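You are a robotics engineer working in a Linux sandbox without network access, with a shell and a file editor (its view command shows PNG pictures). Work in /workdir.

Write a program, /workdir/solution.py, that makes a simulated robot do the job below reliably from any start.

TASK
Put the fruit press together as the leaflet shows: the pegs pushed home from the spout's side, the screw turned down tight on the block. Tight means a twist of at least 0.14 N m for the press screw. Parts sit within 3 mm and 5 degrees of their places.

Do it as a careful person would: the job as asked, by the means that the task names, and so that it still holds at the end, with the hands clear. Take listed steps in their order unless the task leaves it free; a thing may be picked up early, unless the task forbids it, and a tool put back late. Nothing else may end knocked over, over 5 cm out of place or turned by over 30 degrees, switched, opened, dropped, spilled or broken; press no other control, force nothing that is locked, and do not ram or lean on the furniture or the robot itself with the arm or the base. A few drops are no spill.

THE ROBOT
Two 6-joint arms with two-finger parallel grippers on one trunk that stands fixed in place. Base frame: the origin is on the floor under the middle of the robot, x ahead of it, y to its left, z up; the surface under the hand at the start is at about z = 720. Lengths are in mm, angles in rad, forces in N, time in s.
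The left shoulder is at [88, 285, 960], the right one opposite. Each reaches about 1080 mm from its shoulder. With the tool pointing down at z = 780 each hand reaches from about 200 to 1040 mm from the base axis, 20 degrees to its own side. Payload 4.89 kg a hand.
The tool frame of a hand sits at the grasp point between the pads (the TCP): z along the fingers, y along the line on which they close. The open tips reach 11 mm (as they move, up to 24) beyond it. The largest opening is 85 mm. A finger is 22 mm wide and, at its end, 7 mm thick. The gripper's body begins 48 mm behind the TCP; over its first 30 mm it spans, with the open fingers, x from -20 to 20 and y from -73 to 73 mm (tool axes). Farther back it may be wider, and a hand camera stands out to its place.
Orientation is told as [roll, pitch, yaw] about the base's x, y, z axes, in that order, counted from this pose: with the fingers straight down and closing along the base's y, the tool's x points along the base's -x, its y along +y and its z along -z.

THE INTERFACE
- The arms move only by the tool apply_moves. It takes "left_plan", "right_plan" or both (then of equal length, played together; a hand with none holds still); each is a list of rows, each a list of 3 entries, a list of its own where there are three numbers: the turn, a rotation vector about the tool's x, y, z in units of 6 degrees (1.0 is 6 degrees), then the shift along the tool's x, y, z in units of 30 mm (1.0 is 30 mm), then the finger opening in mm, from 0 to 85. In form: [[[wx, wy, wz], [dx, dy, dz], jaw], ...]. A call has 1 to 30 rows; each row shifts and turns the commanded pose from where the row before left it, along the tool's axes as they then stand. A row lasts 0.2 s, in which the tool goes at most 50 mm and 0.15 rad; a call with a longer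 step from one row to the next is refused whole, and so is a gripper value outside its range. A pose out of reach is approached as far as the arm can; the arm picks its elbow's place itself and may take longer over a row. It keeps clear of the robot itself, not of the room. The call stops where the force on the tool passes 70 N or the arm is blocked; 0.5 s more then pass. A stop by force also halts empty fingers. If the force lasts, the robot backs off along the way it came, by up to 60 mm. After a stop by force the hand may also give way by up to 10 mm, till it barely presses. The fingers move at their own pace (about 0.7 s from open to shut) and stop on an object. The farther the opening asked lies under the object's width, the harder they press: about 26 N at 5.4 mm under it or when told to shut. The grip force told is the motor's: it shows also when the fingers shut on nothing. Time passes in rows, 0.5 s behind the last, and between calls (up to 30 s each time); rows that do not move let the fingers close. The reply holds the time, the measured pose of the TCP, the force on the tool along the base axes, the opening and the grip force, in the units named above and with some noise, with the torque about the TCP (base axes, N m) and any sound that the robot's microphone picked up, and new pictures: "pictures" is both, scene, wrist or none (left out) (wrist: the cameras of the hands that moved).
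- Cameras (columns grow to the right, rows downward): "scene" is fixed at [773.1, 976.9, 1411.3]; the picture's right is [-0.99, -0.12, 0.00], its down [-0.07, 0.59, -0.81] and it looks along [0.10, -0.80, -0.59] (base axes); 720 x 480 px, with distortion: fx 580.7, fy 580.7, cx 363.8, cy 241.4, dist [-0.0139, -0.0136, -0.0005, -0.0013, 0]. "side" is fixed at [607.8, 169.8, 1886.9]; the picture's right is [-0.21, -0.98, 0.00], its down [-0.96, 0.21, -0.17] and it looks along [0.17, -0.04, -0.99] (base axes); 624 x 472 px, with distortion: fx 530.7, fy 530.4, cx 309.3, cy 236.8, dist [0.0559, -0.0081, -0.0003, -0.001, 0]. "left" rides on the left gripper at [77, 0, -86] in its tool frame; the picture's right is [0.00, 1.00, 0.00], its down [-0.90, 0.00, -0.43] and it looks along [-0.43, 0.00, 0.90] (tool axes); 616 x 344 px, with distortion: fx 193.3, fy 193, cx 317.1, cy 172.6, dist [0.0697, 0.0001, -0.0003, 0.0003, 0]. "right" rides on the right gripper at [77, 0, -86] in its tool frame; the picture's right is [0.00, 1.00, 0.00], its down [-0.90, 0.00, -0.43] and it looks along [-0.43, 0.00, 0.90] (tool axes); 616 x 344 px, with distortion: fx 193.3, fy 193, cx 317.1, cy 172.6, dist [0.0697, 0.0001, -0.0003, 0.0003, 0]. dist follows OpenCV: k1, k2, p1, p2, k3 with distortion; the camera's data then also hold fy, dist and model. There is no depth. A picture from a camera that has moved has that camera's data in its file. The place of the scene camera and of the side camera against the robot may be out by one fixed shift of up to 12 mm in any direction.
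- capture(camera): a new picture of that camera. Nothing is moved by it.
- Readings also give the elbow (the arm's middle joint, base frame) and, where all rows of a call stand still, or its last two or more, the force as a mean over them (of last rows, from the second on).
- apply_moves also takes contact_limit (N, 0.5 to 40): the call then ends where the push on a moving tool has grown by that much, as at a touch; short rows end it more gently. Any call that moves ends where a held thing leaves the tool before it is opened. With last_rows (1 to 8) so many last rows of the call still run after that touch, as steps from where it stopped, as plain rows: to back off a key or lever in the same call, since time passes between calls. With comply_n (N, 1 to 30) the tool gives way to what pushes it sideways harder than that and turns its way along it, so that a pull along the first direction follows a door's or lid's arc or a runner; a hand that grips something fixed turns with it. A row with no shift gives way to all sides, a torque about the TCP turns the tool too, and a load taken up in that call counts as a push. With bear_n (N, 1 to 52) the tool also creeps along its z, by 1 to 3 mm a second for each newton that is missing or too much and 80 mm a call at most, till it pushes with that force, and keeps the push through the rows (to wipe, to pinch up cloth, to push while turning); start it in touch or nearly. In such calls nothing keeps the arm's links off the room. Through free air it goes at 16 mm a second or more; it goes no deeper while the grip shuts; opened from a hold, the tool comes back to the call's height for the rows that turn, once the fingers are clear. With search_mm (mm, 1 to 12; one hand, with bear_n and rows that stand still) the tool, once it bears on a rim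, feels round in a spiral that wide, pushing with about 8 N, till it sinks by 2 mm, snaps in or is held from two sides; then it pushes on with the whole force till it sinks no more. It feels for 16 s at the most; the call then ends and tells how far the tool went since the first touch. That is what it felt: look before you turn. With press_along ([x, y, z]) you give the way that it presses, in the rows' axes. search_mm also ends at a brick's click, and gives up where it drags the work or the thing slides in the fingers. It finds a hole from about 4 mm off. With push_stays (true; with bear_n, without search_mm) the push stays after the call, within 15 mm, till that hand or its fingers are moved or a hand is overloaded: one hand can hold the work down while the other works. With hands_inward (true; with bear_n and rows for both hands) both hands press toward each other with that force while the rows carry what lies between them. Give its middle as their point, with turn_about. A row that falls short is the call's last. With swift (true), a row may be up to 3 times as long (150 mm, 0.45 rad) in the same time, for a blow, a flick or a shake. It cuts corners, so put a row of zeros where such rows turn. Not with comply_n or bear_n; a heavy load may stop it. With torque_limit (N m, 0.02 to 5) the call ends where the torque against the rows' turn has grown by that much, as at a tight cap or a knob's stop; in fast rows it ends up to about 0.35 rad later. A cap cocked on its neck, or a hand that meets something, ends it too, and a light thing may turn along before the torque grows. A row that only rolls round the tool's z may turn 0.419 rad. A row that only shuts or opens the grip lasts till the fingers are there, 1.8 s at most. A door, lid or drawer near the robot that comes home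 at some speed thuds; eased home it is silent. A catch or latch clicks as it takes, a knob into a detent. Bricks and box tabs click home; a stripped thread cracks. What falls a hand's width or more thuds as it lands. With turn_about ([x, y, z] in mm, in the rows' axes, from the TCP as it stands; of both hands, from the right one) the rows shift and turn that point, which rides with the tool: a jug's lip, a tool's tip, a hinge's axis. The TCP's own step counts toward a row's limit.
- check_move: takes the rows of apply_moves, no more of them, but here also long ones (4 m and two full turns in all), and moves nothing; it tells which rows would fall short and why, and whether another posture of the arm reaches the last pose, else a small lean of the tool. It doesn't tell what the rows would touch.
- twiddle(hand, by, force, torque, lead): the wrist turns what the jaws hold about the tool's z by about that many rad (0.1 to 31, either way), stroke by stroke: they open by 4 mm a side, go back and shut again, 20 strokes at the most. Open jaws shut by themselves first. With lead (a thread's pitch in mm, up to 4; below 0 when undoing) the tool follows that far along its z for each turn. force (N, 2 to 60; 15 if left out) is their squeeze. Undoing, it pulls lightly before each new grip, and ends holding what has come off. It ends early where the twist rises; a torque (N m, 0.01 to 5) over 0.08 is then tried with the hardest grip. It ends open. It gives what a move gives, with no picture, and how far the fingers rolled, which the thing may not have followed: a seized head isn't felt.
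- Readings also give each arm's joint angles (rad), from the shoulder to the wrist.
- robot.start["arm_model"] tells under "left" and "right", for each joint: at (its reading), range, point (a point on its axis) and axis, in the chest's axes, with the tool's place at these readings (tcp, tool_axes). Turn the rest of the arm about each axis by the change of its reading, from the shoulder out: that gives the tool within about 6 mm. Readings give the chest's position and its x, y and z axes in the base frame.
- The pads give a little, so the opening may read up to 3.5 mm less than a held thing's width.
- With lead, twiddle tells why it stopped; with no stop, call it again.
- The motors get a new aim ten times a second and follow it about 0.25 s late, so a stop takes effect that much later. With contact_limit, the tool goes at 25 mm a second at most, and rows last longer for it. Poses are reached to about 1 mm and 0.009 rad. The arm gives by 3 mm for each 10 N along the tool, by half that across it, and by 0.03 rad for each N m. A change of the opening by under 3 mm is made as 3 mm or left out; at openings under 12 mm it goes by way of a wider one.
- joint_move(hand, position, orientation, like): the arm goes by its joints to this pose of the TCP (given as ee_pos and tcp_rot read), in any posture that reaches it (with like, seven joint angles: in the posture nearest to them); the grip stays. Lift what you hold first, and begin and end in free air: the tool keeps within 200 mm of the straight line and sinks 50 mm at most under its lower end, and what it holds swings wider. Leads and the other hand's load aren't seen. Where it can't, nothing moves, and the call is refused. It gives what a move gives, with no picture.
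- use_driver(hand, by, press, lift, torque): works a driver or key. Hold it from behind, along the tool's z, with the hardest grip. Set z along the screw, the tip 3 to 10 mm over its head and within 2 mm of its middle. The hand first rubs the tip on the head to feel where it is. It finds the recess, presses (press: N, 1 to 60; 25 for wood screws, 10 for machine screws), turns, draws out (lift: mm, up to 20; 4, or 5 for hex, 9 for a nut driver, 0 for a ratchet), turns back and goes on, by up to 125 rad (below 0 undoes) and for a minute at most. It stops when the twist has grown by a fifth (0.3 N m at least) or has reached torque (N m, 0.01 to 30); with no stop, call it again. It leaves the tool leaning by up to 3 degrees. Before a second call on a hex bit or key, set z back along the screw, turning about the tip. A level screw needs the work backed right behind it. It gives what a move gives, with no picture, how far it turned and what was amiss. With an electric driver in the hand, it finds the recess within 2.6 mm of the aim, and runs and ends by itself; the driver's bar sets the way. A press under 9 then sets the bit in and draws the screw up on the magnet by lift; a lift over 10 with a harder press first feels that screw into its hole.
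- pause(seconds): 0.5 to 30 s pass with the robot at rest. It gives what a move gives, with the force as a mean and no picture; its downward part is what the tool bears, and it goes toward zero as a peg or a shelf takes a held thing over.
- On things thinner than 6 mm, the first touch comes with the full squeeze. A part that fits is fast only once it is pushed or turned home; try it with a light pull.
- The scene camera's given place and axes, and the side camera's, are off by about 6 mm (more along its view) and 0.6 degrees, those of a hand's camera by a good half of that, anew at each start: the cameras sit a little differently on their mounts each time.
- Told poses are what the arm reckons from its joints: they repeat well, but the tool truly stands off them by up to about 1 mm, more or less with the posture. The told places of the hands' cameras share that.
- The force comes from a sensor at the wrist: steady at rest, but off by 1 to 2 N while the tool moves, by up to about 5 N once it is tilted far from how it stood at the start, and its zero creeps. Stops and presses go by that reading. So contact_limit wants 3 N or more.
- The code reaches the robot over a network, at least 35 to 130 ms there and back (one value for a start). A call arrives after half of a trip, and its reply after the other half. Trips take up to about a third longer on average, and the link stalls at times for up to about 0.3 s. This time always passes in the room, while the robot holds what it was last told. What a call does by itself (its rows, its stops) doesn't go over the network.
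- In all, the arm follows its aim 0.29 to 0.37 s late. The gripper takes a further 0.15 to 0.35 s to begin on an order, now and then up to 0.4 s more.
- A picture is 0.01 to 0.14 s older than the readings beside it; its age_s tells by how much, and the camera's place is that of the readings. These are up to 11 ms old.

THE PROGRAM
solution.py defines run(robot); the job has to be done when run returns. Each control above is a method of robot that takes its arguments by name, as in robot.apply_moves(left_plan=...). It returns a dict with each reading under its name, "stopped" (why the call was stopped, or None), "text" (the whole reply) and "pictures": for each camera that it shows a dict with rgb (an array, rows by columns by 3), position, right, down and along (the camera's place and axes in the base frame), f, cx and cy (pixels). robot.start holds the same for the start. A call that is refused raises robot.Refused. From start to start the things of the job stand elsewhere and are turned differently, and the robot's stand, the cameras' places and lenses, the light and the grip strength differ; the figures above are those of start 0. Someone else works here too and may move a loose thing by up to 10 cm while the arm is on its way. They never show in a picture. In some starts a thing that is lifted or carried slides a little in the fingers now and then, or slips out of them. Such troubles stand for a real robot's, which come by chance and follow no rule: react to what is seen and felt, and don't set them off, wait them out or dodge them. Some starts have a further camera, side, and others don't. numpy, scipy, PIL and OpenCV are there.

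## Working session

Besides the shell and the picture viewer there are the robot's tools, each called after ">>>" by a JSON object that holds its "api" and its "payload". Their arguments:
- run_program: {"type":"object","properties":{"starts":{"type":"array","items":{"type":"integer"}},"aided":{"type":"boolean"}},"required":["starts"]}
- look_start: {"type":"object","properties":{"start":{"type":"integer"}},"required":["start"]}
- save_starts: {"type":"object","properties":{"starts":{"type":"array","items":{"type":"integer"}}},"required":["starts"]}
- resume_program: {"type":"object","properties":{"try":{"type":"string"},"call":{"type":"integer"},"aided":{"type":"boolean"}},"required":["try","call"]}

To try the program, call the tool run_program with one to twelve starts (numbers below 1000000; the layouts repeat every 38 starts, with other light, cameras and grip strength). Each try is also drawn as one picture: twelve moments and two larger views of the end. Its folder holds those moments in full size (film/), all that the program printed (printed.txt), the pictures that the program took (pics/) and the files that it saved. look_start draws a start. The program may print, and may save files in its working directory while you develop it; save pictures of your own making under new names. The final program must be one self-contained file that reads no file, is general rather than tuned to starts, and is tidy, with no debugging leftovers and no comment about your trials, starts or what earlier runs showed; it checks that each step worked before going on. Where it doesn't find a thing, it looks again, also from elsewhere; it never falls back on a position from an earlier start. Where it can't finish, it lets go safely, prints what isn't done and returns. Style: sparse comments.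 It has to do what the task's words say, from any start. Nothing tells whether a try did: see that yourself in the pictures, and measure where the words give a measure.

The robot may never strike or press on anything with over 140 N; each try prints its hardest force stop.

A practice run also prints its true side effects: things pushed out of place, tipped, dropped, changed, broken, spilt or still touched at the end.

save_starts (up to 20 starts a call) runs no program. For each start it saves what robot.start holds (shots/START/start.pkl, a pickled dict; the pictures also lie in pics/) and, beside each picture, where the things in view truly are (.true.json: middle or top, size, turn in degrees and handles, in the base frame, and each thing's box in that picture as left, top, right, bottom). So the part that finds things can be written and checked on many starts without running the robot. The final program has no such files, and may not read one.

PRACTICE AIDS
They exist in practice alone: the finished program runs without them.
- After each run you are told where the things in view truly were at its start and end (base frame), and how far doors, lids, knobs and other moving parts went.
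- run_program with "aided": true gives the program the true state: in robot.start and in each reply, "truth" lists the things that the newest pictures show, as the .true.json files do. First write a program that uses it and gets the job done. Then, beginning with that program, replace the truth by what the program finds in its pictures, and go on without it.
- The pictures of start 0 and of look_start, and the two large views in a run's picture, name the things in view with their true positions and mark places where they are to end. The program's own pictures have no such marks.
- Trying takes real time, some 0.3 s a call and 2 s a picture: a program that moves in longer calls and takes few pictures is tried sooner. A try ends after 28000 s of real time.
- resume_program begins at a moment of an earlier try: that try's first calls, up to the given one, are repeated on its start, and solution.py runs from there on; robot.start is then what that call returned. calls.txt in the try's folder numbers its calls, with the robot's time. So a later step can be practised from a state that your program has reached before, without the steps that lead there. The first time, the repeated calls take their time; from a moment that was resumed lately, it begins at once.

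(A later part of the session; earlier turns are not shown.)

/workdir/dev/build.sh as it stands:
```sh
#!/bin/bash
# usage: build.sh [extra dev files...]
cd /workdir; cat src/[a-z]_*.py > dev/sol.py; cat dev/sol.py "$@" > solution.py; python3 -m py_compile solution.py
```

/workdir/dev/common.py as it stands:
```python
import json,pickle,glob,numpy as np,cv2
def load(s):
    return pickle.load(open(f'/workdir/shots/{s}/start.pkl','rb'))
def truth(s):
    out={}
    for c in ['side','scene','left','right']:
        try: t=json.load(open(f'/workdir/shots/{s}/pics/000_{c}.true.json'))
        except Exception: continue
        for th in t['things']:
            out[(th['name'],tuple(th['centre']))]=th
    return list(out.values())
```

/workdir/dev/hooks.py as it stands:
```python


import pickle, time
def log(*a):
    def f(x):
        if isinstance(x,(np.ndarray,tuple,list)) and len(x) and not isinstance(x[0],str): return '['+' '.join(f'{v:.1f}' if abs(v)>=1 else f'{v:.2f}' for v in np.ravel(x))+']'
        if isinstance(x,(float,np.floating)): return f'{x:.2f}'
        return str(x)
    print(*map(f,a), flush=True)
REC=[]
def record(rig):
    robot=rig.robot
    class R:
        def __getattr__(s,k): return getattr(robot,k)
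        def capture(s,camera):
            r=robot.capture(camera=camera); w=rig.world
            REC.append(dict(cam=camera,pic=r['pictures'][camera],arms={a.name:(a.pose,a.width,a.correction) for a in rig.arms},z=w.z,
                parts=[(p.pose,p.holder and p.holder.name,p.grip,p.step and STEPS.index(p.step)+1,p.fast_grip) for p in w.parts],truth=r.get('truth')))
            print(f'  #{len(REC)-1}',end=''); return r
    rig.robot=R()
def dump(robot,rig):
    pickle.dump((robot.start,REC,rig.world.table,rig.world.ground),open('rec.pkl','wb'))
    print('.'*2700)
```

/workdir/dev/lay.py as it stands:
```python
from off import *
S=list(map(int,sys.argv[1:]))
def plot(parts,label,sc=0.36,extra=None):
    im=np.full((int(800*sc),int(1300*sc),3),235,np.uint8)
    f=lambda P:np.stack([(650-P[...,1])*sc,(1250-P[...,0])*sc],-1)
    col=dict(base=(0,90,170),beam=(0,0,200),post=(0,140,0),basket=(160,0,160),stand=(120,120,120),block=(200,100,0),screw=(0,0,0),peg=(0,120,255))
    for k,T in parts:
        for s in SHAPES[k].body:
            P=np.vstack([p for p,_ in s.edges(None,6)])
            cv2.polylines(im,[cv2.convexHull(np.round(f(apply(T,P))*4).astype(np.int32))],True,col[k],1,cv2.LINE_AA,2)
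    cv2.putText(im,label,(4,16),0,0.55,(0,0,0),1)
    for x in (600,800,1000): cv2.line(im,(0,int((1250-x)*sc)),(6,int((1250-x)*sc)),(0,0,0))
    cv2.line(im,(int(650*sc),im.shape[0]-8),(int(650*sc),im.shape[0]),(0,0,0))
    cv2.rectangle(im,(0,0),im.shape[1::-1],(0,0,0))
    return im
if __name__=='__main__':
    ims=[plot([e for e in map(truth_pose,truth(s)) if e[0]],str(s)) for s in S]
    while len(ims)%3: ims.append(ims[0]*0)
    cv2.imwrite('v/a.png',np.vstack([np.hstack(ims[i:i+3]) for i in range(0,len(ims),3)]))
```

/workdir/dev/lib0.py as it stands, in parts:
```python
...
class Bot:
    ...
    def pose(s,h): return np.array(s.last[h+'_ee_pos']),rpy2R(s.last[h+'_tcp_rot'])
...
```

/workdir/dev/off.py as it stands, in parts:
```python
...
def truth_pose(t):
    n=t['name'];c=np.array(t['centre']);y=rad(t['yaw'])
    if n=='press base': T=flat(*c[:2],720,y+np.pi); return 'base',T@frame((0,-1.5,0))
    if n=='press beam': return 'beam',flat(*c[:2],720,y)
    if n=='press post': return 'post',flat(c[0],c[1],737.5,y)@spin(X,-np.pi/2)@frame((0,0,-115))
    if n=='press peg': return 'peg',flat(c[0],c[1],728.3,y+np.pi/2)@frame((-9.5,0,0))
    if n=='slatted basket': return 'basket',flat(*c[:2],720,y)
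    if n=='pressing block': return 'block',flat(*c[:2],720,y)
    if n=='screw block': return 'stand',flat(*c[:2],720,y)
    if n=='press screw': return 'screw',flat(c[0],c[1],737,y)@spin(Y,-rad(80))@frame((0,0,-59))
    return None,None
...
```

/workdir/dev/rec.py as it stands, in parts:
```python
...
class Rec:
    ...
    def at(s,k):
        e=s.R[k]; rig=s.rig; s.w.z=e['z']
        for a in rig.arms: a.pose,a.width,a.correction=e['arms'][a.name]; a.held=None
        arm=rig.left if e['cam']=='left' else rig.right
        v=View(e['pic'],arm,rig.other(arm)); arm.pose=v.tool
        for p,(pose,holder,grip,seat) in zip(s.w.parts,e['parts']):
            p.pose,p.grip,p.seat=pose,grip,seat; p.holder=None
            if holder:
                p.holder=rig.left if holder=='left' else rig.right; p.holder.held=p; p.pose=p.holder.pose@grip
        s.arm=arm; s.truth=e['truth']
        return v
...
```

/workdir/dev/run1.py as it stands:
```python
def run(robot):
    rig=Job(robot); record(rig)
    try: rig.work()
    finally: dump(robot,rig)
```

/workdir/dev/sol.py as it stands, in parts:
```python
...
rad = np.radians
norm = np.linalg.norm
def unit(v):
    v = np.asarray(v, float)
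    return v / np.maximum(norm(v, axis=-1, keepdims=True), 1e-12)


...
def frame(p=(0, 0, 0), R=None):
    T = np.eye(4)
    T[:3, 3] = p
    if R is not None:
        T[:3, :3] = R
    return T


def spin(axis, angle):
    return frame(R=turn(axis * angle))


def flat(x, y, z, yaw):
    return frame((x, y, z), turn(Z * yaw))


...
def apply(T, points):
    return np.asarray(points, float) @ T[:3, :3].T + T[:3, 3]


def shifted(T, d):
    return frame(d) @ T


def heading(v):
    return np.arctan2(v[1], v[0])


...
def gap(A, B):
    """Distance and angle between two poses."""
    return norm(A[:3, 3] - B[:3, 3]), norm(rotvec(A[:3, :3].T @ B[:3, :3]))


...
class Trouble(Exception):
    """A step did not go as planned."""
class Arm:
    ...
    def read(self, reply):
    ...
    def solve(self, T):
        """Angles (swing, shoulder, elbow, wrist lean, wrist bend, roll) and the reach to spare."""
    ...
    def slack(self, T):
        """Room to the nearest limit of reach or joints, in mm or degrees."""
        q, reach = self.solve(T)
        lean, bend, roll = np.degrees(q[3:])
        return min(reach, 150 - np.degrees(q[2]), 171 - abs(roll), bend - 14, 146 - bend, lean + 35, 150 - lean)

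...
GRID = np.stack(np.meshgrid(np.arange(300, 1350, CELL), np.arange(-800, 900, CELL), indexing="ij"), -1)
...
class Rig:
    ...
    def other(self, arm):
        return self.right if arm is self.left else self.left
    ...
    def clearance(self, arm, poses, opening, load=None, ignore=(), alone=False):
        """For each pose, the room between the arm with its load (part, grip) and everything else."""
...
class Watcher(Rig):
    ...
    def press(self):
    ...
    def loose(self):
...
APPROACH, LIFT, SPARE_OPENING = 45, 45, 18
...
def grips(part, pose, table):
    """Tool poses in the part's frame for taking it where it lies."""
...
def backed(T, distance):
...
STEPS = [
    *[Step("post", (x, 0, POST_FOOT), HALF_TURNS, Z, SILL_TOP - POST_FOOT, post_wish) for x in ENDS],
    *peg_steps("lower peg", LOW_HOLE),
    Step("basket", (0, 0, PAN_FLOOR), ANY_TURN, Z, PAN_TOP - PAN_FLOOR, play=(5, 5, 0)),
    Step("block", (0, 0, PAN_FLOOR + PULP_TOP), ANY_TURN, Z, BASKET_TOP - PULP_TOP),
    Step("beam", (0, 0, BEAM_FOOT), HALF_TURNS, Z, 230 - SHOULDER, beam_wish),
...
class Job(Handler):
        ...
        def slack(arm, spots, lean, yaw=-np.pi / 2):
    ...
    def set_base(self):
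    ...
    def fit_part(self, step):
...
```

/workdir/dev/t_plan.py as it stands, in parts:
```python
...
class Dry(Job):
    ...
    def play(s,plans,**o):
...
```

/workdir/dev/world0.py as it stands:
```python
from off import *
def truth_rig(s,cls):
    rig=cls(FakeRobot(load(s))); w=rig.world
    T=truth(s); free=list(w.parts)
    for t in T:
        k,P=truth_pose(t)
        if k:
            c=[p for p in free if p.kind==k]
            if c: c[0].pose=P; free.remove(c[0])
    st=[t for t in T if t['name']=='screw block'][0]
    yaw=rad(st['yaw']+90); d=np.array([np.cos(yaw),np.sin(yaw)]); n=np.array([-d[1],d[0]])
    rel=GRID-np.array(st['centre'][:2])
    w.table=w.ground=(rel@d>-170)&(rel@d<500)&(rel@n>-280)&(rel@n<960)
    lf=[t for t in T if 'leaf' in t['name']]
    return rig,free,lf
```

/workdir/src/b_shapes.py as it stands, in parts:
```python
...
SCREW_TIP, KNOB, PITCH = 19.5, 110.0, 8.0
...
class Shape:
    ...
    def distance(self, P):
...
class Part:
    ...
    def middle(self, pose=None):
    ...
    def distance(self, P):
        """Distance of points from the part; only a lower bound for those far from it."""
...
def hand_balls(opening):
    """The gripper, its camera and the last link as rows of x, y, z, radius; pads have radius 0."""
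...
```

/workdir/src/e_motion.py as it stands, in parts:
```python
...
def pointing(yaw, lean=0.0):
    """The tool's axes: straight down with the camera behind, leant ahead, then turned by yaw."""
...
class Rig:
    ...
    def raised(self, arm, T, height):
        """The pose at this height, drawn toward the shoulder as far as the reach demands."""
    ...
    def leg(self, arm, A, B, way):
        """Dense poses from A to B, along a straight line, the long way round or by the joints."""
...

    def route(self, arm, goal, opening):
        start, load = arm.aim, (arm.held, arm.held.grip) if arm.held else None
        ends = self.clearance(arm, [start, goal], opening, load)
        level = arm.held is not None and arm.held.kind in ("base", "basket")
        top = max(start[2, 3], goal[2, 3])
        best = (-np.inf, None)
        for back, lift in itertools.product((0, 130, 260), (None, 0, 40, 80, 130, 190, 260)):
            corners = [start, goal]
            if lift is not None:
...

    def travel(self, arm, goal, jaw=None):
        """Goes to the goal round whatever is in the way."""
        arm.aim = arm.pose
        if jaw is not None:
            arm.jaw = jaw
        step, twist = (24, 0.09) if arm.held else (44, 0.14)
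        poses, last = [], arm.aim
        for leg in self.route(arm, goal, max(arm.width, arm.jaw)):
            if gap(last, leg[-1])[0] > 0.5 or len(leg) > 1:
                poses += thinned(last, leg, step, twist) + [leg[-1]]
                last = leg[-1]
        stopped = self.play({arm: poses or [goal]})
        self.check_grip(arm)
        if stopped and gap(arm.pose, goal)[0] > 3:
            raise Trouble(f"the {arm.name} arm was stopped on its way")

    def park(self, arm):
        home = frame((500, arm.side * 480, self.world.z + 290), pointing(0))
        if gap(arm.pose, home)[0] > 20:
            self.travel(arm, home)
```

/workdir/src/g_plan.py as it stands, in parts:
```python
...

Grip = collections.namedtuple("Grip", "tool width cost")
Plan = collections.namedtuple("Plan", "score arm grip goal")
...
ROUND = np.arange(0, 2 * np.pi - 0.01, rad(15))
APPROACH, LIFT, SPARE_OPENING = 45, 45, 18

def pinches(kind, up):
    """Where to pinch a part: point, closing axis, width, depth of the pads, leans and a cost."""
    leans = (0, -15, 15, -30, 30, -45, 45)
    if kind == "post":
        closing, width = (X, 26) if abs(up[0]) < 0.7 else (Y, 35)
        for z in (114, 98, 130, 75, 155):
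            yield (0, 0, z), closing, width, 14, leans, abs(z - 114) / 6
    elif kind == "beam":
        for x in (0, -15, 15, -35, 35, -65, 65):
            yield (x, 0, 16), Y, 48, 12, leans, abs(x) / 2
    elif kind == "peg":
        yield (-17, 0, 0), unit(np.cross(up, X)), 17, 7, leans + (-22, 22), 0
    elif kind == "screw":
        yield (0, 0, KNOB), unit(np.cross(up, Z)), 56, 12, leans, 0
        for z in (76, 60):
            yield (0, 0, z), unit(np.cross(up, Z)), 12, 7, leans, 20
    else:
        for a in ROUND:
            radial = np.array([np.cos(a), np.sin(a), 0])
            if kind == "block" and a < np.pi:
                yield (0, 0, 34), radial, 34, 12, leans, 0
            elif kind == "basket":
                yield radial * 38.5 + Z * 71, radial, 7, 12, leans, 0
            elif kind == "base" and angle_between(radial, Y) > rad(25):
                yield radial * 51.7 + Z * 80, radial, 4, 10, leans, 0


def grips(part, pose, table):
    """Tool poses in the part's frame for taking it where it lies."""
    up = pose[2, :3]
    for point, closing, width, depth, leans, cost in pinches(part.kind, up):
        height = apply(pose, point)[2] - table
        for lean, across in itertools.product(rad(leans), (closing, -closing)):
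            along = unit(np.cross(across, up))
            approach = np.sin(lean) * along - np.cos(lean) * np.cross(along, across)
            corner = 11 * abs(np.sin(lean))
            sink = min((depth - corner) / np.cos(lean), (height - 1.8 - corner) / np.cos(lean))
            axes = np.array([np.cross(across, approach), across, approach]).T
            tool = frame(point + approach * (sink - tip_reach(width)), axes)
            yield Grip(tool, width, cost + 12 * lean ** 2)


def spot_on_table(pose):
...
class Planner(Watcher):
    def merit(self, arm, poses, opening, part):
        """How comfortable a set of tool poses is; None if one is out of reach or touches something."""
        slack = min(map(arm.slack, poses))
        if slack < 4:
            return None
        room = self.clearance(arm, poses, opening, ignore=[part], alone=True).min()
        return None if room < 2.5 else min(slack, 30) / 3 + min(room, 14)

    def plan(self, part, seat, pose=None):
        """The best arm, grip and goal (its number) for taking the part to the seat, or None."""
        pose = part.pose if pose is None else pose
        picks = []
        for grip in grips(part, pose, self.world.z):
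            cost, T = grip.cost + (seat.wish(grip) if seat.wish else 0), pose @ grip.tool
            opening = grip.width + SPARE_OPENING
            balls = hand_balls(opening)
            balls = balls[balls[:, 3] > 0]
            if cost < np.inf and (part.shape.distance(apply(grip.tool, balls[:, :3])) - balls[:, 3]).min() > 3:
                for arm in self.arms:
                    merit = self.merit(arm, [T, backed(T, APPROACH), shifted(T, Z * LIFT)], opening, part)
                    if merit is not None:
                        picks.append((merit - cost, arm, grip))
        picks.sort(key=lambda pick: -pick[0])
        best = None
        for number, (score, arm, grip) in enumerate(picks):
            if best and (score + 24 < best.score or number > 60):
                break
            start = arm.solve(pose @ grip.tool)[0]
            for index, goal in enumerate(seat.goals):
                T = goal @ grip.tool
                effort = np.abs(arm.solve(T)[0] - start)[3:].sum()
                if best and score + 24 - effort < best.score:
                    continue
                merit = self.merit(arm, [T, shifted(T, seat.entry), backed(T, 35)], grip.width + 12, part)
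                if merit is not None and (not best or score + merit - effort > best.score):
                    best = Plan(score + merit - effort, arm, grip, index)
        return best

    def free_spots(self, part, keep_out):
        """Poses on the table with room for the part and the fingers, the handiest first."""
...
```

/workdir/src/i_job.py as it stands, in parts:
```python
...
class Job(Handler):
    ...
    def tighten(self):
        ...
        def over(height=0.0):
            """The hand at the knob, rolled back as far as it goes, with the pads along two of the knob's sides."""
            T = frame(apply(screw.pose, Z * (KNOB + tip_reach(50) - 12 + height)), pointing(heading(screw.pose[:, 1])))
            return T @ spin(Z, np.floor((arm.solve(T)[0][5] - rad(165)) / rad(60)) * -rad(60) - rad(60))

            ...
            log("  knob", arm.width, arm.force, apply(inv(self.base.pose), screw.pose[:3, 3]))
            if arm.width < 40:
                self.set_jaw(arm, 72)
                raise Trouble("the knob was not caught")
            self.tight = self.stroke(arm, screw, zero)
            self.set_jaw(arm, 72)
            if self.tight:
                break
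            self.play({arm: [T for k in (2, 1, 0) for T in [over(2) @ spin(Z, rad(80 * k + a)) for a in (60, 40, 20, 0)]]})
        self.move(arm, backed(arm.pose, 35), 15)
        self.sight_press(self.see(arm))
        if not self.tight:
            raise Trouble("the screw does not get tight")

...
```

```bash
cd /workdir/dev && export OMP_NUM_THREADS=1 && cat > dbg.py <<'E'
from t_plan import *
n=int(sys.argv[1]); kind=sys.argv[2]
rig,free,lf=truth_rig(n,Dry); rig.rows=0
try:
    rig.set_base()
    for step in STEPS: rig.fit_part(step)
except Trouble as e: print(e)
part=[p for p in rig.loose() if p.kind==kind][0]; print(part.middle(),rig.base.pose[:3,3])
res=[]
for g in grips(part,part.pose,720):
    T=part.pose@g.tool; op=g.width+18
    b=hand_balls(op); b=b[b[:,3]>0]; own=(part.shape.distance(apply(g.tool,b[:,:3]))-b[:,3]).min()
    for arm in rig.arms:
        P=[T,backed(T,APPROACH),shifted(T,Z*LIFT)]
        res.append((min(own-3,min(map(arm.slack,P))-4,rig.clearance(arm,P,op,ignore=[part],alone=True).min()-2.5),arm.name,own,min(map(arm.slack,P)),rig.clearance(arm,P,op,ignore=[part],alone=True).min(),np.degrees(np.arccos(-T[2,2])),g.width))
for r in sorted(res,key=lambda r:-r[0])[:6]: _=print([round(float(x),1) if not isinstance(x,str) else x for x in r])
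E
python3 dbg.py 9 basket; python3 dbg.py 10 basket; python3 dbg.py 2 screw; python3 dbg.py 30 screw; python3 -c "
from off import *
for s in range(38):
    T=truth(s); print(s,[(t['centre'][:2],t['yaw']) for t in T if t['name'] in('screw block',)],[(t['centre'][:2],t['yaw']) for t in T if 'leaf' in t['name']],[t['centre'][:2] for t in T if 'basket' in t['name']],len(T))
" | tr -d ',' | sed 's/\.0//g'
```

```text
there is no way to take the basket
[1027.   -7.  760.] [819.48153251 127.7653483  720.        ]
[-0.3, 'right', 2.7, 16.6, 3.7, 45.0, 7.0]
[-0.3, 'right', 2.7, 32.9, 50.6, 45.0, 7.0]
[-0.3, 'right', 2.7, 32.2, 48.8, 45.0, 7.0]
[-0.3, 'right', 2.7, 13.6, 48.6, 45.0, 7.0]
[-0.3, 'right', 2.7, 36.1, 48.6, 45.0, 7.0]
[-0.3, 'right', 2.7, 28.2, 52.4, 45.0, 7.0]
there is no way to take the basket
[1060.  -61.  760.] [765.  40. 720.]
[-0.3, 'right', 2.7, 14.3, 52.3, 45.0, 7.0]
[-0.3, 'right', 2.7, 5.4, 3.2, 45.0, 7.0]
[-0.3, 'right', 2.7, 17.3, 3.2, 45.0, 7.0]
[-0.3, 'right', 2.7, 21.7, 46.0, 45.0, 7.0]
[-0.3, 'right', 2.7, 20.5, 35.1, 45.0, 7.0]
[-0.3, 'right', 2.7, 12.9, 47.0, 45.0, 7.0]
there is no way to take the screw
[ 826.21533307 -329.11936107  736.95658796] [780.  60. 720.]
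[18.4, 'right', 27.9, 22.4, 21.4, 30.0, 12.0]
[16.6, 'right', 19.6, 46.2, 20.6, 15.0, 12.0]
[16.5, 'right', 23.0, 56.0, 19.0, 0.0, 12.0]
[16.4, 'right', 28.8, 46.2, 18.9, 15.0, 12.0]
[12.8, 'right', 23.0, 16.8, 19.0, 0.0, 12.0]
[10.1, 'right', 19.6, 14.1, 20.6, 15.0, 12.0]
there is no way to take the screw
[ 725.92801752 -442.76455592  736.95658796] [ 720. -100.  720.]
[-3.6, 'right', 10.5, 56.0, -1.1, 0.0, 12.0]
[-3.6, 'right', 10.5, 49.2, -1.1, 0.0, 12.0]
[-3.8, 'right', 3.8, 50.8, -1.3, 15.0, 12.0]
[-3.8, 'right', 3.8, 42.6, -1.3, 15.0, 12.0]
[-4.0, 'right', -1.0, 38.8, -0.8, 30.0, 12.0]
[-4.0, 'right', -1.0, 34.8, -0.8, 30.0, 12.0]
0 [([790 -190] -90)] [] [[766 -67]] 12
1 [([790 -340] -90)] [] [[1049 -199]] 12
2 [([790 -240] -90)] [] [[681 -170]] 12
3 [([790 -240] -90)] [] [[910 -135]] 12
4 [([740 -240] -90)] [] [[938 -150]] 12
5 [([740 -290] -90)] [] [[913 -218]] 12
6 [([790 -240] -90)] [] [[964 -162]] 12
7 [([740 -290] -90)] [] [[957 -216]] 12
8 [([790 -290] -90)] [] [[1012 -278]] 12
9 [([740 -190] -90)] [] [[1027 -7]] 12
10 [([740 -290] -90)] [] [[1060 -61]] 12
11 [([740 -340] -90)] [] [[632 -346]] 12
12 [([740 -290] -90)] [] [[911 -171]] 12
13 [([530 -233] -135)] [] [[628 -430]] 12
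14 [([740 -240] -90)] [] [[944 -118]] 12
15 [([740 -290] -90)] [] [[835 -152]] 12
16 [([740 -290] -90)] [] [[938 -263]] 12
17 [([690 -390] -90)] [] [[753 -266]] 12
18 [([740 -290] -90)] [] [[980 -203]] 12
19 [([790 -390] -90)] [] [[931 -333]] 12
20 [([690 -290] -90)] [] [[766 -185]] 12
21 [([835 -351] -99)] [] [[829 -225]] 12
22 [([690 -290] -90)] [] [[963 -230]] 12
23 [([790 -340] -90)] [] [[936 -321]] 12
24 [([790 -290] -90)] [] [[930 -254]] 12
25 [([740 -240] -90)] [] [[974 -132]] 12
26 [([740 -240] -90)] [] [[992 -265]] 12
27 [([740 -290] -90)] [] [[965 -269]] 12
28 [([690 -240] -90)] [] [[814 -240]] 12
29 [([790 -290] -90)] [] [[939 -335]] 12
30 [([782 -430] -56)] [] [[963 -373]] 12
31 [([794 -285] -80)] [] [[951 -321]] 12
32 [([790 -390] -90)] [] [[867 -292]] 12
33 [([790 -190] -90)] [] [[777 -78]] 12
34 [([740 -290] -90)] [] [[805 -158]] 12
35 [([790 -340] -90)] [] [[1021 -143]] 12
36 [([740 -290] -90)] [] [[876 -181]] 12
37 [([740 -390] -90)] [] [[844 -295]] 12
```

```bash
cd /workdir && python3 - <<'E'
def sub(f,a,b,n=1):
    s=open(f).read(); assert a in s,(f,a); open(f,'w').write(s.replace(a,b) if n==0 else s.replace(a,b,n))
f='src/g_plan.py'
sub(f,'"tool width cost"','"tool width opening cost"')
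sub(f,"APPROACH, LIFT, SPARE_OPENING = 45, 45, 18","APPROACH, LIFT = 45, 45")
sub(f,"yield Grip(tool, width, cost + 12 * lean ** 2)","yield Grip(tool, width, width + 18, cost + 12 * lean ** 2)")
sub(f,"for z in (76, 60):","for z in (78, 62, 46):")
sub(f,'''            cost, T = grip.cost + (seat.wish(grip) if seat.wish else 0), pose @ grip.tool
            opening = grip.width + SPARE_OPENING
            balls = hand_balls(opening)
            balls = balls[balls[:, 3] > 0]
            if cost < np.inf and (part.shape.distance(apply(grip.tool, balls[:, :3])) - balls[:, 3]).min() > 3:
                for arm in self.arms:
                    merit = self.merit(arm, [T, backed(T, APPROACH), shifted(T, Z * LIFT)], opening, part)
                    if merit is not None:
                        picks.append((merit - cost, arm, grip))
''','''            cost, T = grip.cost + (seat.wish(grip) if seat.wish else 0), pose @ grip.tool
            balls = hand_balls(grip.opening)
            balls = balls[balls[:, 3] > 0]
            if cost == np.inf or (part.shape.distance(apply(grip.tool, balls[:, :3])) - balls[:, 3]).min() < 1.5:
                continue
            for arm in self.arms:
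                for less in (0, 10):
                    merit = self.merit(arm, [T, backed(T, APPROACH), shifted(T, Z * LIFT)], grip.opening - less, part)
                    if merit is not None:
                        picks.append((merit - cost - less, arm, grip._replace(opening=grip.opening - less)))
                        break
''')
sub(f,"grip.width + 12, part)","grip.opening - 6, part)")
f='src/h_hands.py'
sub(f,"grip.width + SPARE_OPENING","grip.opening",0)
sub('dev/world0.py',"yaw=rad(st['yaw']+90);","yaw=rad(-45 if s%38==13 else 0);")
sub('dev/world0.py',"(rel@d>-170)&(rel@d<500)&(rel@n>-280)&(rel@n<960)","((rel@d>-170)&(rel@d<500)&(rel@n>-280)&(rel@n<960) if s%38==13 else (GRID[...,0]>570)&(GRID[...,0]<1250)&(abs(GRID[...,1]-60)<600))")
E
dev/build.sh dev/hooks.py dev/run1.py; cd dev; export OMP_NUM_THREADS=1; cat >> dbg.py <<'E'
seat=rig.seat([s for s in STEPS if s.kind==kind][-1])
for i,pose in enumerate(rig.free_spots(part,rig.ceiling<50)):
    if i<14: print(np.round(part.middle(pose)),round(np.degrees(heading(pose[:,2]))),bool(rig.plan(part,seat,pose)),bool(rig.plan(part,spot_on_table(pose))))
E
python3 dbg.py 2 screw; python3 t_plan.py 9 10 21 30
```

```text
there is no way to take the screw
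[ 826.21533307 -329.11936107  736.95658796] [690.  80. 720.]
[17.9, 'right', 27.3, 24.1, 20.4, 30.0, 12.0]
[16.8, 'right', 21.6, 56.0, 19.3, 0.0, 12.0]
[16.8, 'right', 28.8, 46.2, 19.3, 15.0, 12.0]
[14.9, 'right', 17.9, 46.2, 19.7, 15.0, 12.0]
[14.0, 'right', 26.0, 56.0, 16.5, 0.0, 12.0]
[14.0, 'right', 28.8, 46.1, 16.5, 15.0, 12.0]
[ 780. -344.  737.] -179 False False
[ 756. -392.  737.] 121 True False
[ 708. -320.  737.] 151 True False
[ 756. -368.  737.] -119 True False
[ 780. -344.  737.] 1 True False
[ 732. -416.  737.] -179 True False
[ 756. -392.  737.] 61 True False
[ 756. -368.  737.] -59 True False
[ 684. -392.  737.] 121 True False
[ 684. -320.  737.] 91 True False
[ 684. -344.  737.] -149 True False
[ 828. -152.  737.] 151 True False
[ 852. -320.  737.] -149 True False
[ 684. -248.  737.] 121 True False
9 OK  [819 128  81] 6s 641 post:l45/15 post:l44/15 peg:l35/22 peg:r35/22 bask:r40/45 bloc:r38/15 beam:l47/0 peg:l38/22 peg:r38/22 scre:r46/0
10 OK  [765  40  60] 11s 905 peg:r35/0* peg:l39/0* peg:l41/0* base:l45/0* post:l42/15 post:l45/15 peg:l34/22 peg:l34/22 bask:r38/45 bloc:l38/0 beam:l47/0 peg:l36/22 peg:l36/22 scre:r44/15
21 FAIL there is no way to take the screw  [ 705 -120   60] 12s 849 bloc:r48/0* peg:l40/0* peg:l36/0* peg:l41/0* base:r44/15* post:l35/15 post:l42/15 peg:r35/22 peg:l34/22 bask:r48/0 bloc:r38/0 beam:l47/0 peg:l38/22 peg:l35/22
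30 FAIL there is no way to take the screw  [ 720 -100   60] 19s 817 peg:r41/0* peg:l35/15* peg:l41/0* base:r46/0* post:l45/15 post:l44/15 peg:r35/22 peg:l34/22 bask:r48/0 bloc:r38/0 beam:l47/0 peg:r37/22 peg:r40/0* peg:r37/22
```

```bash
cd /workdir/dev && sed -i "s|return 'screw',flat(c\[0\],c\[1\],737,y)@spin(Y,-rad(80))@frame((0,0,-59))|return 'screw',flat(c[0],c[1],720,y+np.pi)@SHAPES['screw'].rests[0]|" off.py && export OMP_NUM_THREADS=1; (timeout 570 python3 t_plan.py $(seq 0 2 37) > /tmp/a.txt 2>&1 &  timeout 570 python3 t_plan.py $(seq 1 2 37) > /tmp/b.txt 2>&1; wait); cat /tmp/a.txt /tmp/b.txt | sort -n | python3 -c "
import sys,re
for l in sys.stdin:
    w=l.split(); head=l[:l.index('s ',l.index(']'))+1] if ']' in l else l
    print(head, ' '.join(x for x in w if ':' in x and (x.endswith('*') or int(re.search(r':[lr](-?\d+)',x)[1])<28)))"
```

```text
Traceback (most recent call last):
  File "<string>", line 4, in <module>
    w=l.split(); head=l[:l.index('s ',l.index(']'))+1] if ']' in l else l
                         ~~~~~~~^^^^^^^^^^^^^^^^^^^
ValueError: substring not found
```

```bash
cd /workdir/dev && cat > summ.py <<'E'
import sys,re
for l in sys.stdin:
    w=l.split()
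    print(' '.join(x for x in w if ':' not in x or x.endswith('*') or not re.search(r':[lr](-?\d+)',x) or int(re.search(r':[lr](-?\d+)',x)[1])<28))
E
cat /tmp/a.txt /tmp/b.txt | sort -n | python3 summ.py | cut -c1-170 | sed -E 's/:([lr])[34][0-9]\/[0-9]+\*/*/g'
```

```text
lean=np.degrees(np.arccos(-arm.pose[2,2]))
lean=np.degrees(np.arccos(-arm.pose[2,2]))
/workdir/dev/t_plan.py:10: RuntimeWarning: invalid value encountered in arccos
/workdir/dev/t_plan.py:10: RuntimeWarning: invalid value encountered in arccos
0 OK [840 140 105] 11s 866 peg* peg* base* peg* peg:l15/22
1 OK [ 705 -140 60] 10s 854 peg* peg* base*
2 OK [690 80 90] 14s 1057 peg* peg* base* post* post* peg* scre:r28/0*
3 OK [ 705 -100 60] 11s 816 peg* bloc* base*
4 OK [795 80 90] 8s 664 base*
5 OK [795 40 90] 9s 623 base*
6 OK [705 -60 60] 12s 968 peg* bloc* peg* base* scre*
7 OK [780 20 60] 10s 751 peg* base*
8 OK [ 705 -120 60] 7s 827 peg* peg* base* bloc:r27/45
9 OK [819 128 81] 6s 641
10 OK [765 40 60] 11s 905 peg* peg* peg* base*
11 OK [780 -40 60] 12s 857 peg* peg* bloc* base*
12 OK [780 60 90] 9s 675 post* base*
13 OK [ 750 -100 105] 14s 1171 peg* peg* base* post* post* beam:l-4/45*
14 OK [825 140 90] 8s 701 post* base*
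15 OK [825 100 75] 10s 678 post* base*
16 OK [735 -80 60] 10s 818 peg* scre* peg* base*
17 OK [780 -40 75] 11s 826 peg* post* base* scre:r27/0*
18 OK [780 -40 90] 10s 693 peg* base*
19 OK [810 80 105] 9s 807 post* post* base*
20 OK [795 80 75] 12s 747 post* base*
21 FAIL there is no way to take the screw [ 705 -120 60] 13s 849 bloc* peg* peg* peg* base*
22 OK [780 40 75] 10s 686 base*
23 OK [ 705 -100 60] 11s 803 peg* peg* peg* base*
24 OK [705 60 60] 12s 922 peg* peg* peg* base* peg*
25 OK [825 160 90] 8s 644 post* base*
26 OK [810 80 75] 9s 710 base*
27 OK [810 80 75] 10s 880 post* base*
28 OK [780 80 90] 10s 668 base*
29 OK [825 120 105] 10s 829 peg* post* base*
30 OK [ 720 -100 60] 12s 900 peg* peg* peg* base* peg* scre:r8/0*
31 FAIL there is no way to take the screw [690 180 90] 12s 919 peg* post* base* post*
32 OK [795 180 105] 11s 962 peg* post* post* base* scre:r27/0*
33 FAIL the right arm has no free way [705 120 60] 12s 756 peg* peg* peg* base* peg:r24/0* peg:r27/15
34 OK [795 80 90] 10s 697 post* base*
35 OK [690 80 90] 12s 963 peg* peg* peg* base* post*
36 OK [810 140 90] 10s 726 post* base*
37 FAIL there is no way to take the screw [780 60 90] 11s 735 post* post* base*
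```

```bash
cd /workdir/dev && export OMP_NUM_THREADS=1; (python3 dbg.py 21 screw; python3 dbg.py 31 screw) 2>&1 | grep -v '^\[ *[0-9]*\. ' > /tmp/a.txt & python3 dbg.py 37 screw 2>&1 | head -14 > /tmp/b.txt; wait; cat /tmp/a.txt /tmp/b.txt; python3 lay.py 21 31 37 33 30 17
```

```text
there is no way to take the screw
[ 884.95302246 -364.24167852  736.55658796] [ 705. -120.  720.]
[-1.9, 'right', 22.1, 23.7, 0.6, 30.0, 56.0]
[-1.9, 'right', 22.1, 23.7, 0.6, 30.0, 56.0]
[-2.0, 'right', 19.6, 56.0, 0.5, 0.0, 56.0]
[-2.0, 'right', 19.6, 56.0, 0.5, 0.0, 56.0]
[-2.9, 'right', 21.1, 41.4, -0.4, 15.0, 56.0]
[-2.9, 'right', 21.1, 41.4, -0.4, 15.0, 56.0]
there is no way to take the screw
[ 788.7543978  -337.98282582  736.55658796] [690. 180. 720.]
[-4.6, 'right', 19.6, 56.0, -2.1, 0.0, 56.0]
[-5.4, 'right', 21.1, 45.0, -2.9, 15.0, 56.0]
[-5.9, 'right', -1.0, 2.6, -3.4, 30.0, 12.0]
[-6.1, 'right', 9.0, 56.0, -3.6, 0.0, 12.0]
[-6.3, 'right', 2.9, 45.0, -3.8, 15.0, 12.0]
[-6.9, 'right', 17.9, 56.0, -4.4, 15.0, 12.0]
there is no way to take the screw
[1014.02573511 -243.24485322  736.55658796] [780.  60. 720.]
[-47.5, 'right', 22.0, -43.5, 25.6, 30.0, 56.0]
[-47.5, 'right', 22.0, -43.5, 25.6, 30.0, 56.0]
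[-48.6, 'right', 28.8, -44.6, 16.1, 15.0, 12.0]
[-48.6, 'right', 28.8, -44.6, 16.1, 15.0, 12.0]
[-48.8, 'right', 28.8, -44.8, 18.9, 15.0, 12.0]
[-48.8, 'right', 28.8, -44.8, 18.9, 15.0, 12.0]
[ 828. -224.  737.] 96 True False
[ 828. -200.  737.] 36 True False
[ 828. -224.  737.] 156 True False
[ 804. -272.  737.] 36 True False
[ 804. -296.  737.] 126 True False
[ 828. -200.  737.] -144 True False
```

View /workdir/dev/v/a.png

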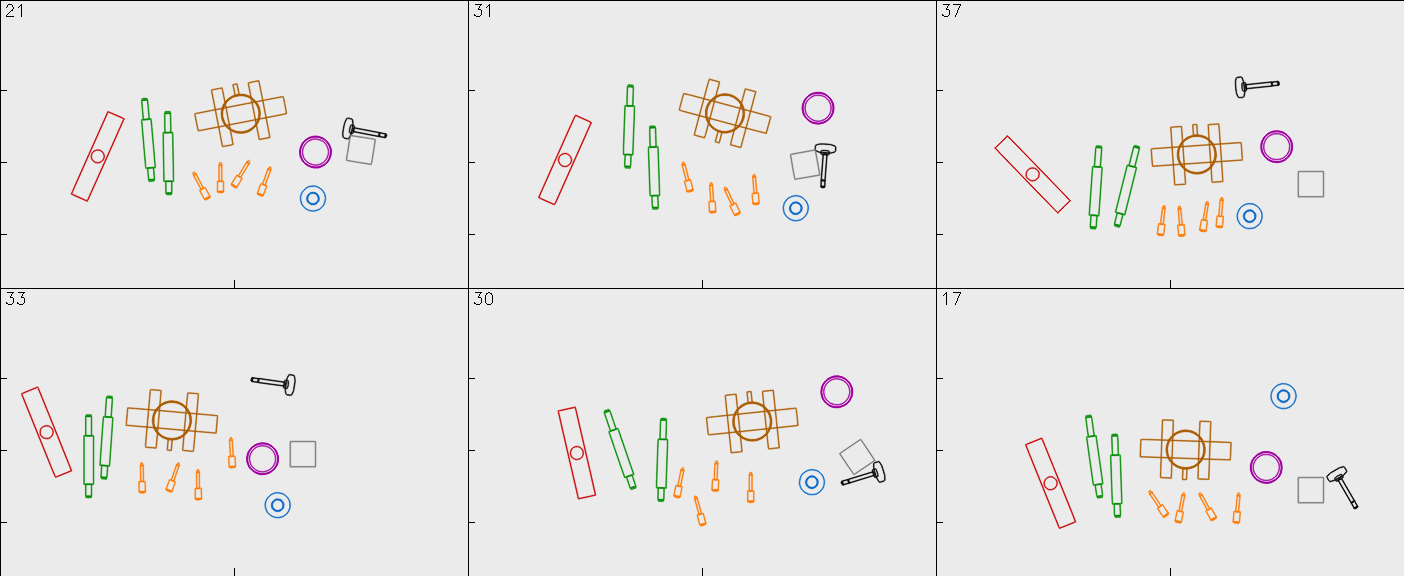

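```bash
cd /workdir && python3 - <<'E'
def sub(f,a,b,n=1):
    s=open(f).read(); assert a in s,(f,a); open(f,'w').write(s.replace(a,b) if n==0 else s.replace(a,b,n))
f='src/g_plan.py'
sub(f,"leans = (0, -15, 15, -30, 30, -45, 45)","leans = (0, -15, 15, -30, 30, -45, 45, -58, 58)")
sub(f,'''        for z in (78, 62, 46):
            yield (0, 0, z), unit(np.cross(up, Z)), 12, 7, leans, 20
''','''        for z in (78, 62):
            yield (0, 0, z), unit(np.cross(up, Z)), 12, 7, leans, 20
        for lean in leans:
            yield (0, 0, KNOB), Z, 16, 11 * abs(np.sin(rad(lean))) - 13 * np.cos(rad(lean)), [lean], 20
''')
sub('dev/t_plan.py',"np.arccos(-arm.pose[2,2])","np.arccos(min(1,-arm.pose[2,2]))")
E
dev/build.sh dev/hooks.py dev/run1.py; cd dev; export OMP_NUM_THREADS=1; python3 t_plan.py 21 31 30 > /tmp/a.txt & python3 t_plan.py 37 33 2 > /tmp/b.txt; wait; cat /tmp/a.txt /tmp/b.txt
```

```text
21 OK  [ 705 -120   60] 14s 980 bloc:r48/0* peg:l40/0* peg:l36/0* peg:l41/0* base:r44/15* post:l35/15 post:l42/15 peg:r35/22 peg:l34/22 bask:r48/0 bloc:r38/0 beam:l47/0 peg:l38/22 peg:l35/22 scre:r20/10* scre:r44/0
31 OK  [690 180  90] 13s 1027 peg:l39/15* post:l46/0* base:r47/15* post:l40/15 post:l32/0* post:l36/45 peg:r35/22 peg:l35/22 bask:r48/0 bloc:l37/15 beam:l47/0 peg:r37/22 peg:r36/22 scre:r26/18* scre:r46/0
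30 OK  [ 720 -100   60] 12s 912 peg:r41/0* peg:l35/15* peg:l41/0* base:r46/0* post:l45/15 post:l44/15 peg:r35/22 peg:l34/22 bask:r48/0 bloc:r38/0 beam:l47/0 peg:r37/22 peg:r40/0* peg:r37/22 scre:r28/10* scre:r45/0
37 OK  [780  60  90] 12s 838 post:l45/0* post:l45/0* base:r45/0* post:l44/15 post:l31/15 peg:r35/22 peg:r35/22 bask:r48/0 bloc:r38/0 beam:l47/0 peg:r36/22 peg:r38/22 scre:r25/31* scre:r45/0
33 FAIL the right arm has no free way  [705 120  60] 12s 756 peg:l41/0* peg:l41/0* peg:l41/0* base:l48/0* post:l36/15 post:l44/15 peg:l33/22 peg:l31/22 bask:r48/0 bloc:r38/0 beam:l47/0 peg:l35/22 peg:r24/0* peg:r27/15
2 OK  [690  80  90] 14s 1057 peg:l41/0* peg:l41/0* base:l37/30* post:l42/0* post:l43/15 post:l45/0* post:l41/15 peg:r35/22 peg:r35/22 bask:l48/0 bloc:r38/0 beam:l47/0 peg:l36/22 peg:l40/15* peg:r36/22 scre:r28/0* scre:r44/0
```

```bash
cd /workdir && python3 - <<'E'
def sub(f,a,b,n=1):
    s=open(f).read(); assert a in s,(f,a); open(f,'w').write(s.replace(a,b) if n==0 else s.replace(a,b,n))
sub('src/e_motion.py',"frame((500, arm.side * 480, self.world.z + 290), pointing(0))","frame((450, arm.side * 560, self.world.z + 290), pointing(0))")
sub('src/g_plan.py',"        return None if room < 2.5 else min(slack, 30) / 3 + min(room, 14)","""        across = max(-arm.side * poses[0][1, 3] - 100, 0)
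        return None if room < 2.5 else min(slack, 30) / 3 + min(room, 14) - across / 30""")
s=open('dev/rec.py').read()
s=s.replace("""        for p,(pose,holder,grip,seat) in zip(s.w.parts,e['parts']):
            p.pose,p.grip,p.seat=pose,grip,seat; p.holder=None""","""        for p,(pose,holder,grip,seat,*fg) in zip(s.w.parts,e['parts']):
            p.pose,p.grip,p.seat=pose,grip,seat; p.holder=None; p.fast_grip=fg[0] if fg else grip
            p.step=STEPS[seat-1] if seat and fg else None""")
open('dev/rec.py','w').write(s)
E
cat > dev/hooks.py <<'E'


import pickle, time
CLOCK=[0]
def log(*a):
    def f(x):
        if isinstance(x,(np.ndarray,tuple,list)) and len(x) and not isinstance(x[0],str): return '['+' '.join(f'{v:.1f}' for v in np.ravel(x))+']'
        if isinstance(x,(float,np.floating)): return f'{x:.2f}'
        return str(x)
    print(*map(f,a), flush=True)
REC=[]; CALLS=[]
NAMES={'base':'press base','beam':'press beam','post':'press post','peg':'press peg','basket':'slatted basket','block':'pressing block','stand':'screw block','screw':'press screw'}
def record(rig):
    robot=rig.robot
    class R:
        def __getattr__(s,k):
            f=getattr(robot,k)
            if k not in ('apply_moves','pause'): return f
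            def g(**kw):
                r=f(**kw); CALLS.append({k:v for k,v in r.items() if k not in('pictures','text','truth')}); CLOCK[0]=r['t']
                snd=[l for l in r['text'].split('\n') if 'sound' in l or 'thud' in l or 'crack' in l]
                if snd: log('SOUND',r['t'],*snd)
                return r
            return g
        def capture(s,camera):
            r=robot.capture(camera=camera); w=rig.world
            REC.append(dict(cam=camera,pic=r['pictures'][camera],arms={a.name:(a.pose,a.width,a.correction) for a in rig.arms},z=w.z,t=CLOCK[0],
                parts=[(p.pose,p.holder and p.holder.name,p.grip,p.step and STEPS.index(p.step)+1,p.fast_grip) for p in w.parts],truth=r.get('truth')))
            print(f'  #{len(REC)-1}@{CLOCK[0]:.0f}',end='')
            arm=rig.left if camera=='left' else rig.right; T=r.get('truth'); p=arm.held
            if T and p:
                c=[t for t in (T['things'] if isinstance(T,dict) else T) if t['name']==NAMES[p.kind]]
                P=arm.pose@p.fast_grip
                if c:
                    t=min(c,key=lambda t:norm(np.array(t['centre'])-p.middle(P))); ax=P[2,0 if p.kind=='peg' else 2]
                    print(' TRUE',np.round((t['centre']-p.middle(P))@arm.pose[:3,:3]).astype(int),'tilt',t.get('tilt'),round(np.degrees(np.arccos(np.clip(ax,-1,1)))),end='')
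            return r
    rig.robot=R()
def dump(robot,rig):
    pickle.dump((robot.start,REC,rig.world.table,rig.world.ground),open('rec.pkl','wb'))
    pickle.dump(CALLS,open('calls.pkl','wb'))
    print('.'*2700)
E
dev/build.sh dev/hooks.py dev/run1.py; cd dev; export OMP_NUM_THREADS=1; python3 t_plan.py 33 0 ; python3 - <<'E'
from world0 import *
rig,_,_=truth_rig(5,Job); rig.base.pose=flat(780,40,720,rad(80))
screw=[p for p in rig.world.parts if p.kind=='screw'][0]
for arm in rig.arms:
  print(arm.slack(frame((450, arm.side * 560, 1010), pointing(0))))
  for g in (0,1,2,3,7,13):
    screw.pose=rig.seat(STEPS[-1]).goals[g]
    T = frame(apply(screw.pose, Z * 120), pointing(heading(screw.pose[:, 1])))
    r0=arm.solve(T)[0][5]
    T2=T @ spin(Z, np.floor((r0 - rad(165)) / rad(60)) * -rad(60) - rad(60))
    print(np.degrees([r0,arm.solve(T@spin(Z,0.1))[0][5],arm.solve(T2)[0][5]]).round(), (screw.pose[:3,:3].T@T2[:3,1]).round(2))
E
```

```text
33 FAIL the right arm has no free way  [705 120  60] 11s 726 peg:l41/0* peg:l41/0* peg:l41/0* base:l48/0* post:l36/15 post:l44/15 peg:l33/22 peg:l31/22 bask:l48/0 bloc:r37/0 beam:l47/0 peg:l35/22 peg:r24/0* peg:r27/15
0 OK  [840 140 105] 10s 861 peg:l41/0* peg:l41/0* base:l45/0* post:l40/15 post:l39/15 peg:l35/22 peg:l38/22* peg:l15/22 bask:l48/0 bloc:r30/15 beam:l47/0 peg:l37/22 peg:l35/22 scre:r43/0
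30.584316782820878
[-172. -177. -112.] [-0.5  -0.87  0.  ]
[-157. -162.  -97.] [-0.5  -0.87  0.  ]
[-142. -147.  -82.] [-0.5  -0.87  0.  ]
[-127. -132.   -7.] [ 0.5  -0.87  0.  ]
[-67. -72. 113.] [1. 0. 0.]
[ 23.  18. -97.] [0.5  0.87 0.  ]
30.575703554135302
[146. 141. 146.] [-1. -0.  0.]
[161. 156. 161.] [-1. -0.  0.]
[ 176.  171. -124.] [-0.5  -0.87  0.  ]
[-169. -174. -109.] [-0.5  -0.87  0.  ]
[-109. -114.   11.] [ 0.5  -0.87  0.  ]
[-19. -24. 161.] [1. 0. 0.]
```

```bash
cd /workdir && python3 - <<'E'
def sub(f,a,b,n=1):
    s=open(f).read(); assert a in s,(f,a); open(f,'w').write(s.replace(a,b) if n==0 else s.replace(a,b,n))
f='src/i_job.py'
sub(f,"T @ spin(Z, np.floor((arm.solve(T)[0][5] - rad(165)) / rad(60)) * -rad(60) - rad(60))","T @ spin(Z, np.ceil((arm.solve(T)[0][5] - rad(165)) / rad(60)) * rad(60))")
sub(f,"self.play({arm: [T for k in (2, 1, 0) for T in [over(2) @ spin(Z, rad(80 * k + a)) for a in (60, 40, 20, 0)]]})","self.play({arm: [arm.aim @ spin(Z, -rad(a)) for a in range(20, 241, 20)]})")
E
dev/build.sh dev/hooks.py dev/run1.py; cd dev; export OMP_NUM_THREADS=1; python3 - <<'E'
from t_plan import *
rig,free,lf=truth_rig(33,Dry); rig.rows=0
route=rig.route
def r2(arm,goal,op):
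    try: return route(arm,goal,op)
    except Trouble:
        print(arm.name,arm.aim[:3,3],np.degrees(arm.solve(arm.aim)[0]).round(),goal[:3,3],np.degrees(arm.solve(goal)[0]).round(),arm.slack(arm.aim),arm.slack(goal))
        print(rig.clearance(arm,[arm.aim,goal],op),rig.clearance(arm,[arm.aim,goal],op,alone=True),rig.other(arm).pose[:3,3]); raise
rig.route=r2
try:
    rig.set_base()
    for step in STEPS: rig.fit_part(step)
except Trouble as e: print(e)
E
```

```text
right [796.37820941  -9.65722782 793.23654653] [ 21.  54.  67.  76.  95. -18.] [562.85802818  95.83325616 964.03654653] [ 40.  32.  77.  85. 104. -69.] 51.32926121960351 41.948696187734654
[19.15628934 68.98129714] [19.15628934 68.98129714] [ 450.  560. 1010.]
the right arm has no free way
```

```bash
cd /workdir && python3 - <<'E'
def sub(f,a,b,n=1):
    s=open(f).read(); assert a in s,(f,a); open(f,'w').write(s.replace(a,b) if n==0 else s.replace(a,b,n))
f='src/e_motion.py'
s=open(f).read()
a=s.index('    def route(self'); b=s.index('    def travel(self')
s=s[:a]+'''    def detours(self, arm, start, goal):
        """Corners of ways to the goal, the plainest first: up and over, nearer the shoulder, wider round the press."""
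        yield [start, goal]
        top, base = max(start[2, 3], goal[2, 3]), self.world.parts[0].pose
        for wide, back, lift in itertools.product((0, 60, 130), (0, 130, 260), (0, 40, 80, 130, 190, 260)):
            rings = [[start, goal]]
            if wide and base is not None:
                rings.append([shifted(T, unit((T - base)[:3, 3] * (1, 1, 0)) * wide + Z * 10) for T in rings[-1]])
            rings.append([self.raised(arm, T, top + lift) for T in rings[-1]])
            if back:
                rings.append([shifted(T, unit((arm.origin - T[:3, 3]) * (1, 1, 0)) * back) for T in rings[-1]])
            yield [ring[0] for ring in rings] + [ring[1] for ring in rings[::-1]]

    def route(self, arm, goal, opening):
        start, load = arm.aim, (arm.held, arm.held.grip) if arm.held else None
        ends = self.clearance(arm, [start, goal], opening, load)
        level = arm.held is not None and arm.held.kind in ("base", "basket")
        best = (-np.inf, None)
        for corners in self.detours(arm, start, goal):
            for way in ("line", "round") if level else ("line", "joints"):
                middle = len(corners) // 2 - 1
                legs = [self.leg(arm, A, B, way if k == middle else "line")
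                        for k, (A, B) in enumerate(zip(corners, corners[1:]))]
                poses = [T for leg in legs for T in leg]
                q = np.array([arm.solve(T)[0] for T in [start] + poses])
                if np.abs(np.diff(q, axis=0)).max() > 0.3:
                    continue
                if min(map(arm.slack, poses)) < min(2, arm.slack(start) - 1, arm.slack(goal) - 1):
                    continue
                checked = poses[::2]
                away = np.array([[sum(gap(T, end) * np.array([1, 150])) for end in (start, goal)] for T in checked])
                wanted = np.minimum(22, (ends - 2 + 0.15 * away).min(1))
                room = self.clearance(arm, checked, opening, load)
                spare = (room - wanted).min()
                if spare >= 0:
                    return legs
                if room.min() > min(4, ends.min() - 3) and spare > best[0]:
                    best = (spare, legs)
                break
        if best[1] is None:
            raise Trouble(f"the {arm.name} arm has no free way")
        return best[1]

'''+s[b:]
open(f,'w').write(s)
E
dev/build.sh dev/hooks.py dev/run1.py; cd dev; export OMP_NUM_THREADS=1; python3 t_plan.py 33 13 & python3 t_plan.py 2 24; wait
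```

```text
33 OK  [705 120  60] 11s 860 peg:l41/0* peg:l41/0* peg:l41/0* base:l48/0* post:l36/15 post:l44/15 peg:l33/22 peg:l31/22 bask:l48/0 bloc:r37/0 beam:l47/0 peg:l35/22 peg:r24/0* peg:r27/15 scre:r35/45
2 OK  [690  80  90] 13s 1106 peg:l41/0* peg:l41/0* base:l37/30* post:l42/0* post:l43/15 post:l45/0* post:l41/15 peg:r33/22 peg:l33/22 bask:r48/0 bloc:r38/0 beam:l47/0 peg:l35/22 peg:l40/15* peg:r36/22 scre:r28/0* scre:r44/0
24 OK  [705  60  60] 10s 918 peg:l41/0* peg:l41/0* peg:r41/0* base:l46/0* post:l44/15 post:l45/15 peg:l32/22 peg:r33/22 bask:r48/0 bloc:r38/0 beam:l47/0 peg:l35/22 peg:r37/0* peg:r36/22 scre:r43/0
13 OK  [ 750 -100  105] 14s 1176 peg:l41/0* peg:l33/0* base:r48/0* post:l44/15* post:r36/30 post:l44/15* post:r35/30 peg:l34/22 peg:r32/22 bask:r48/0 bloc:r38/0 beam:l-4/45* beam:l46/15 peg:l36/22 peg:l30/22 scre:r44/0
```

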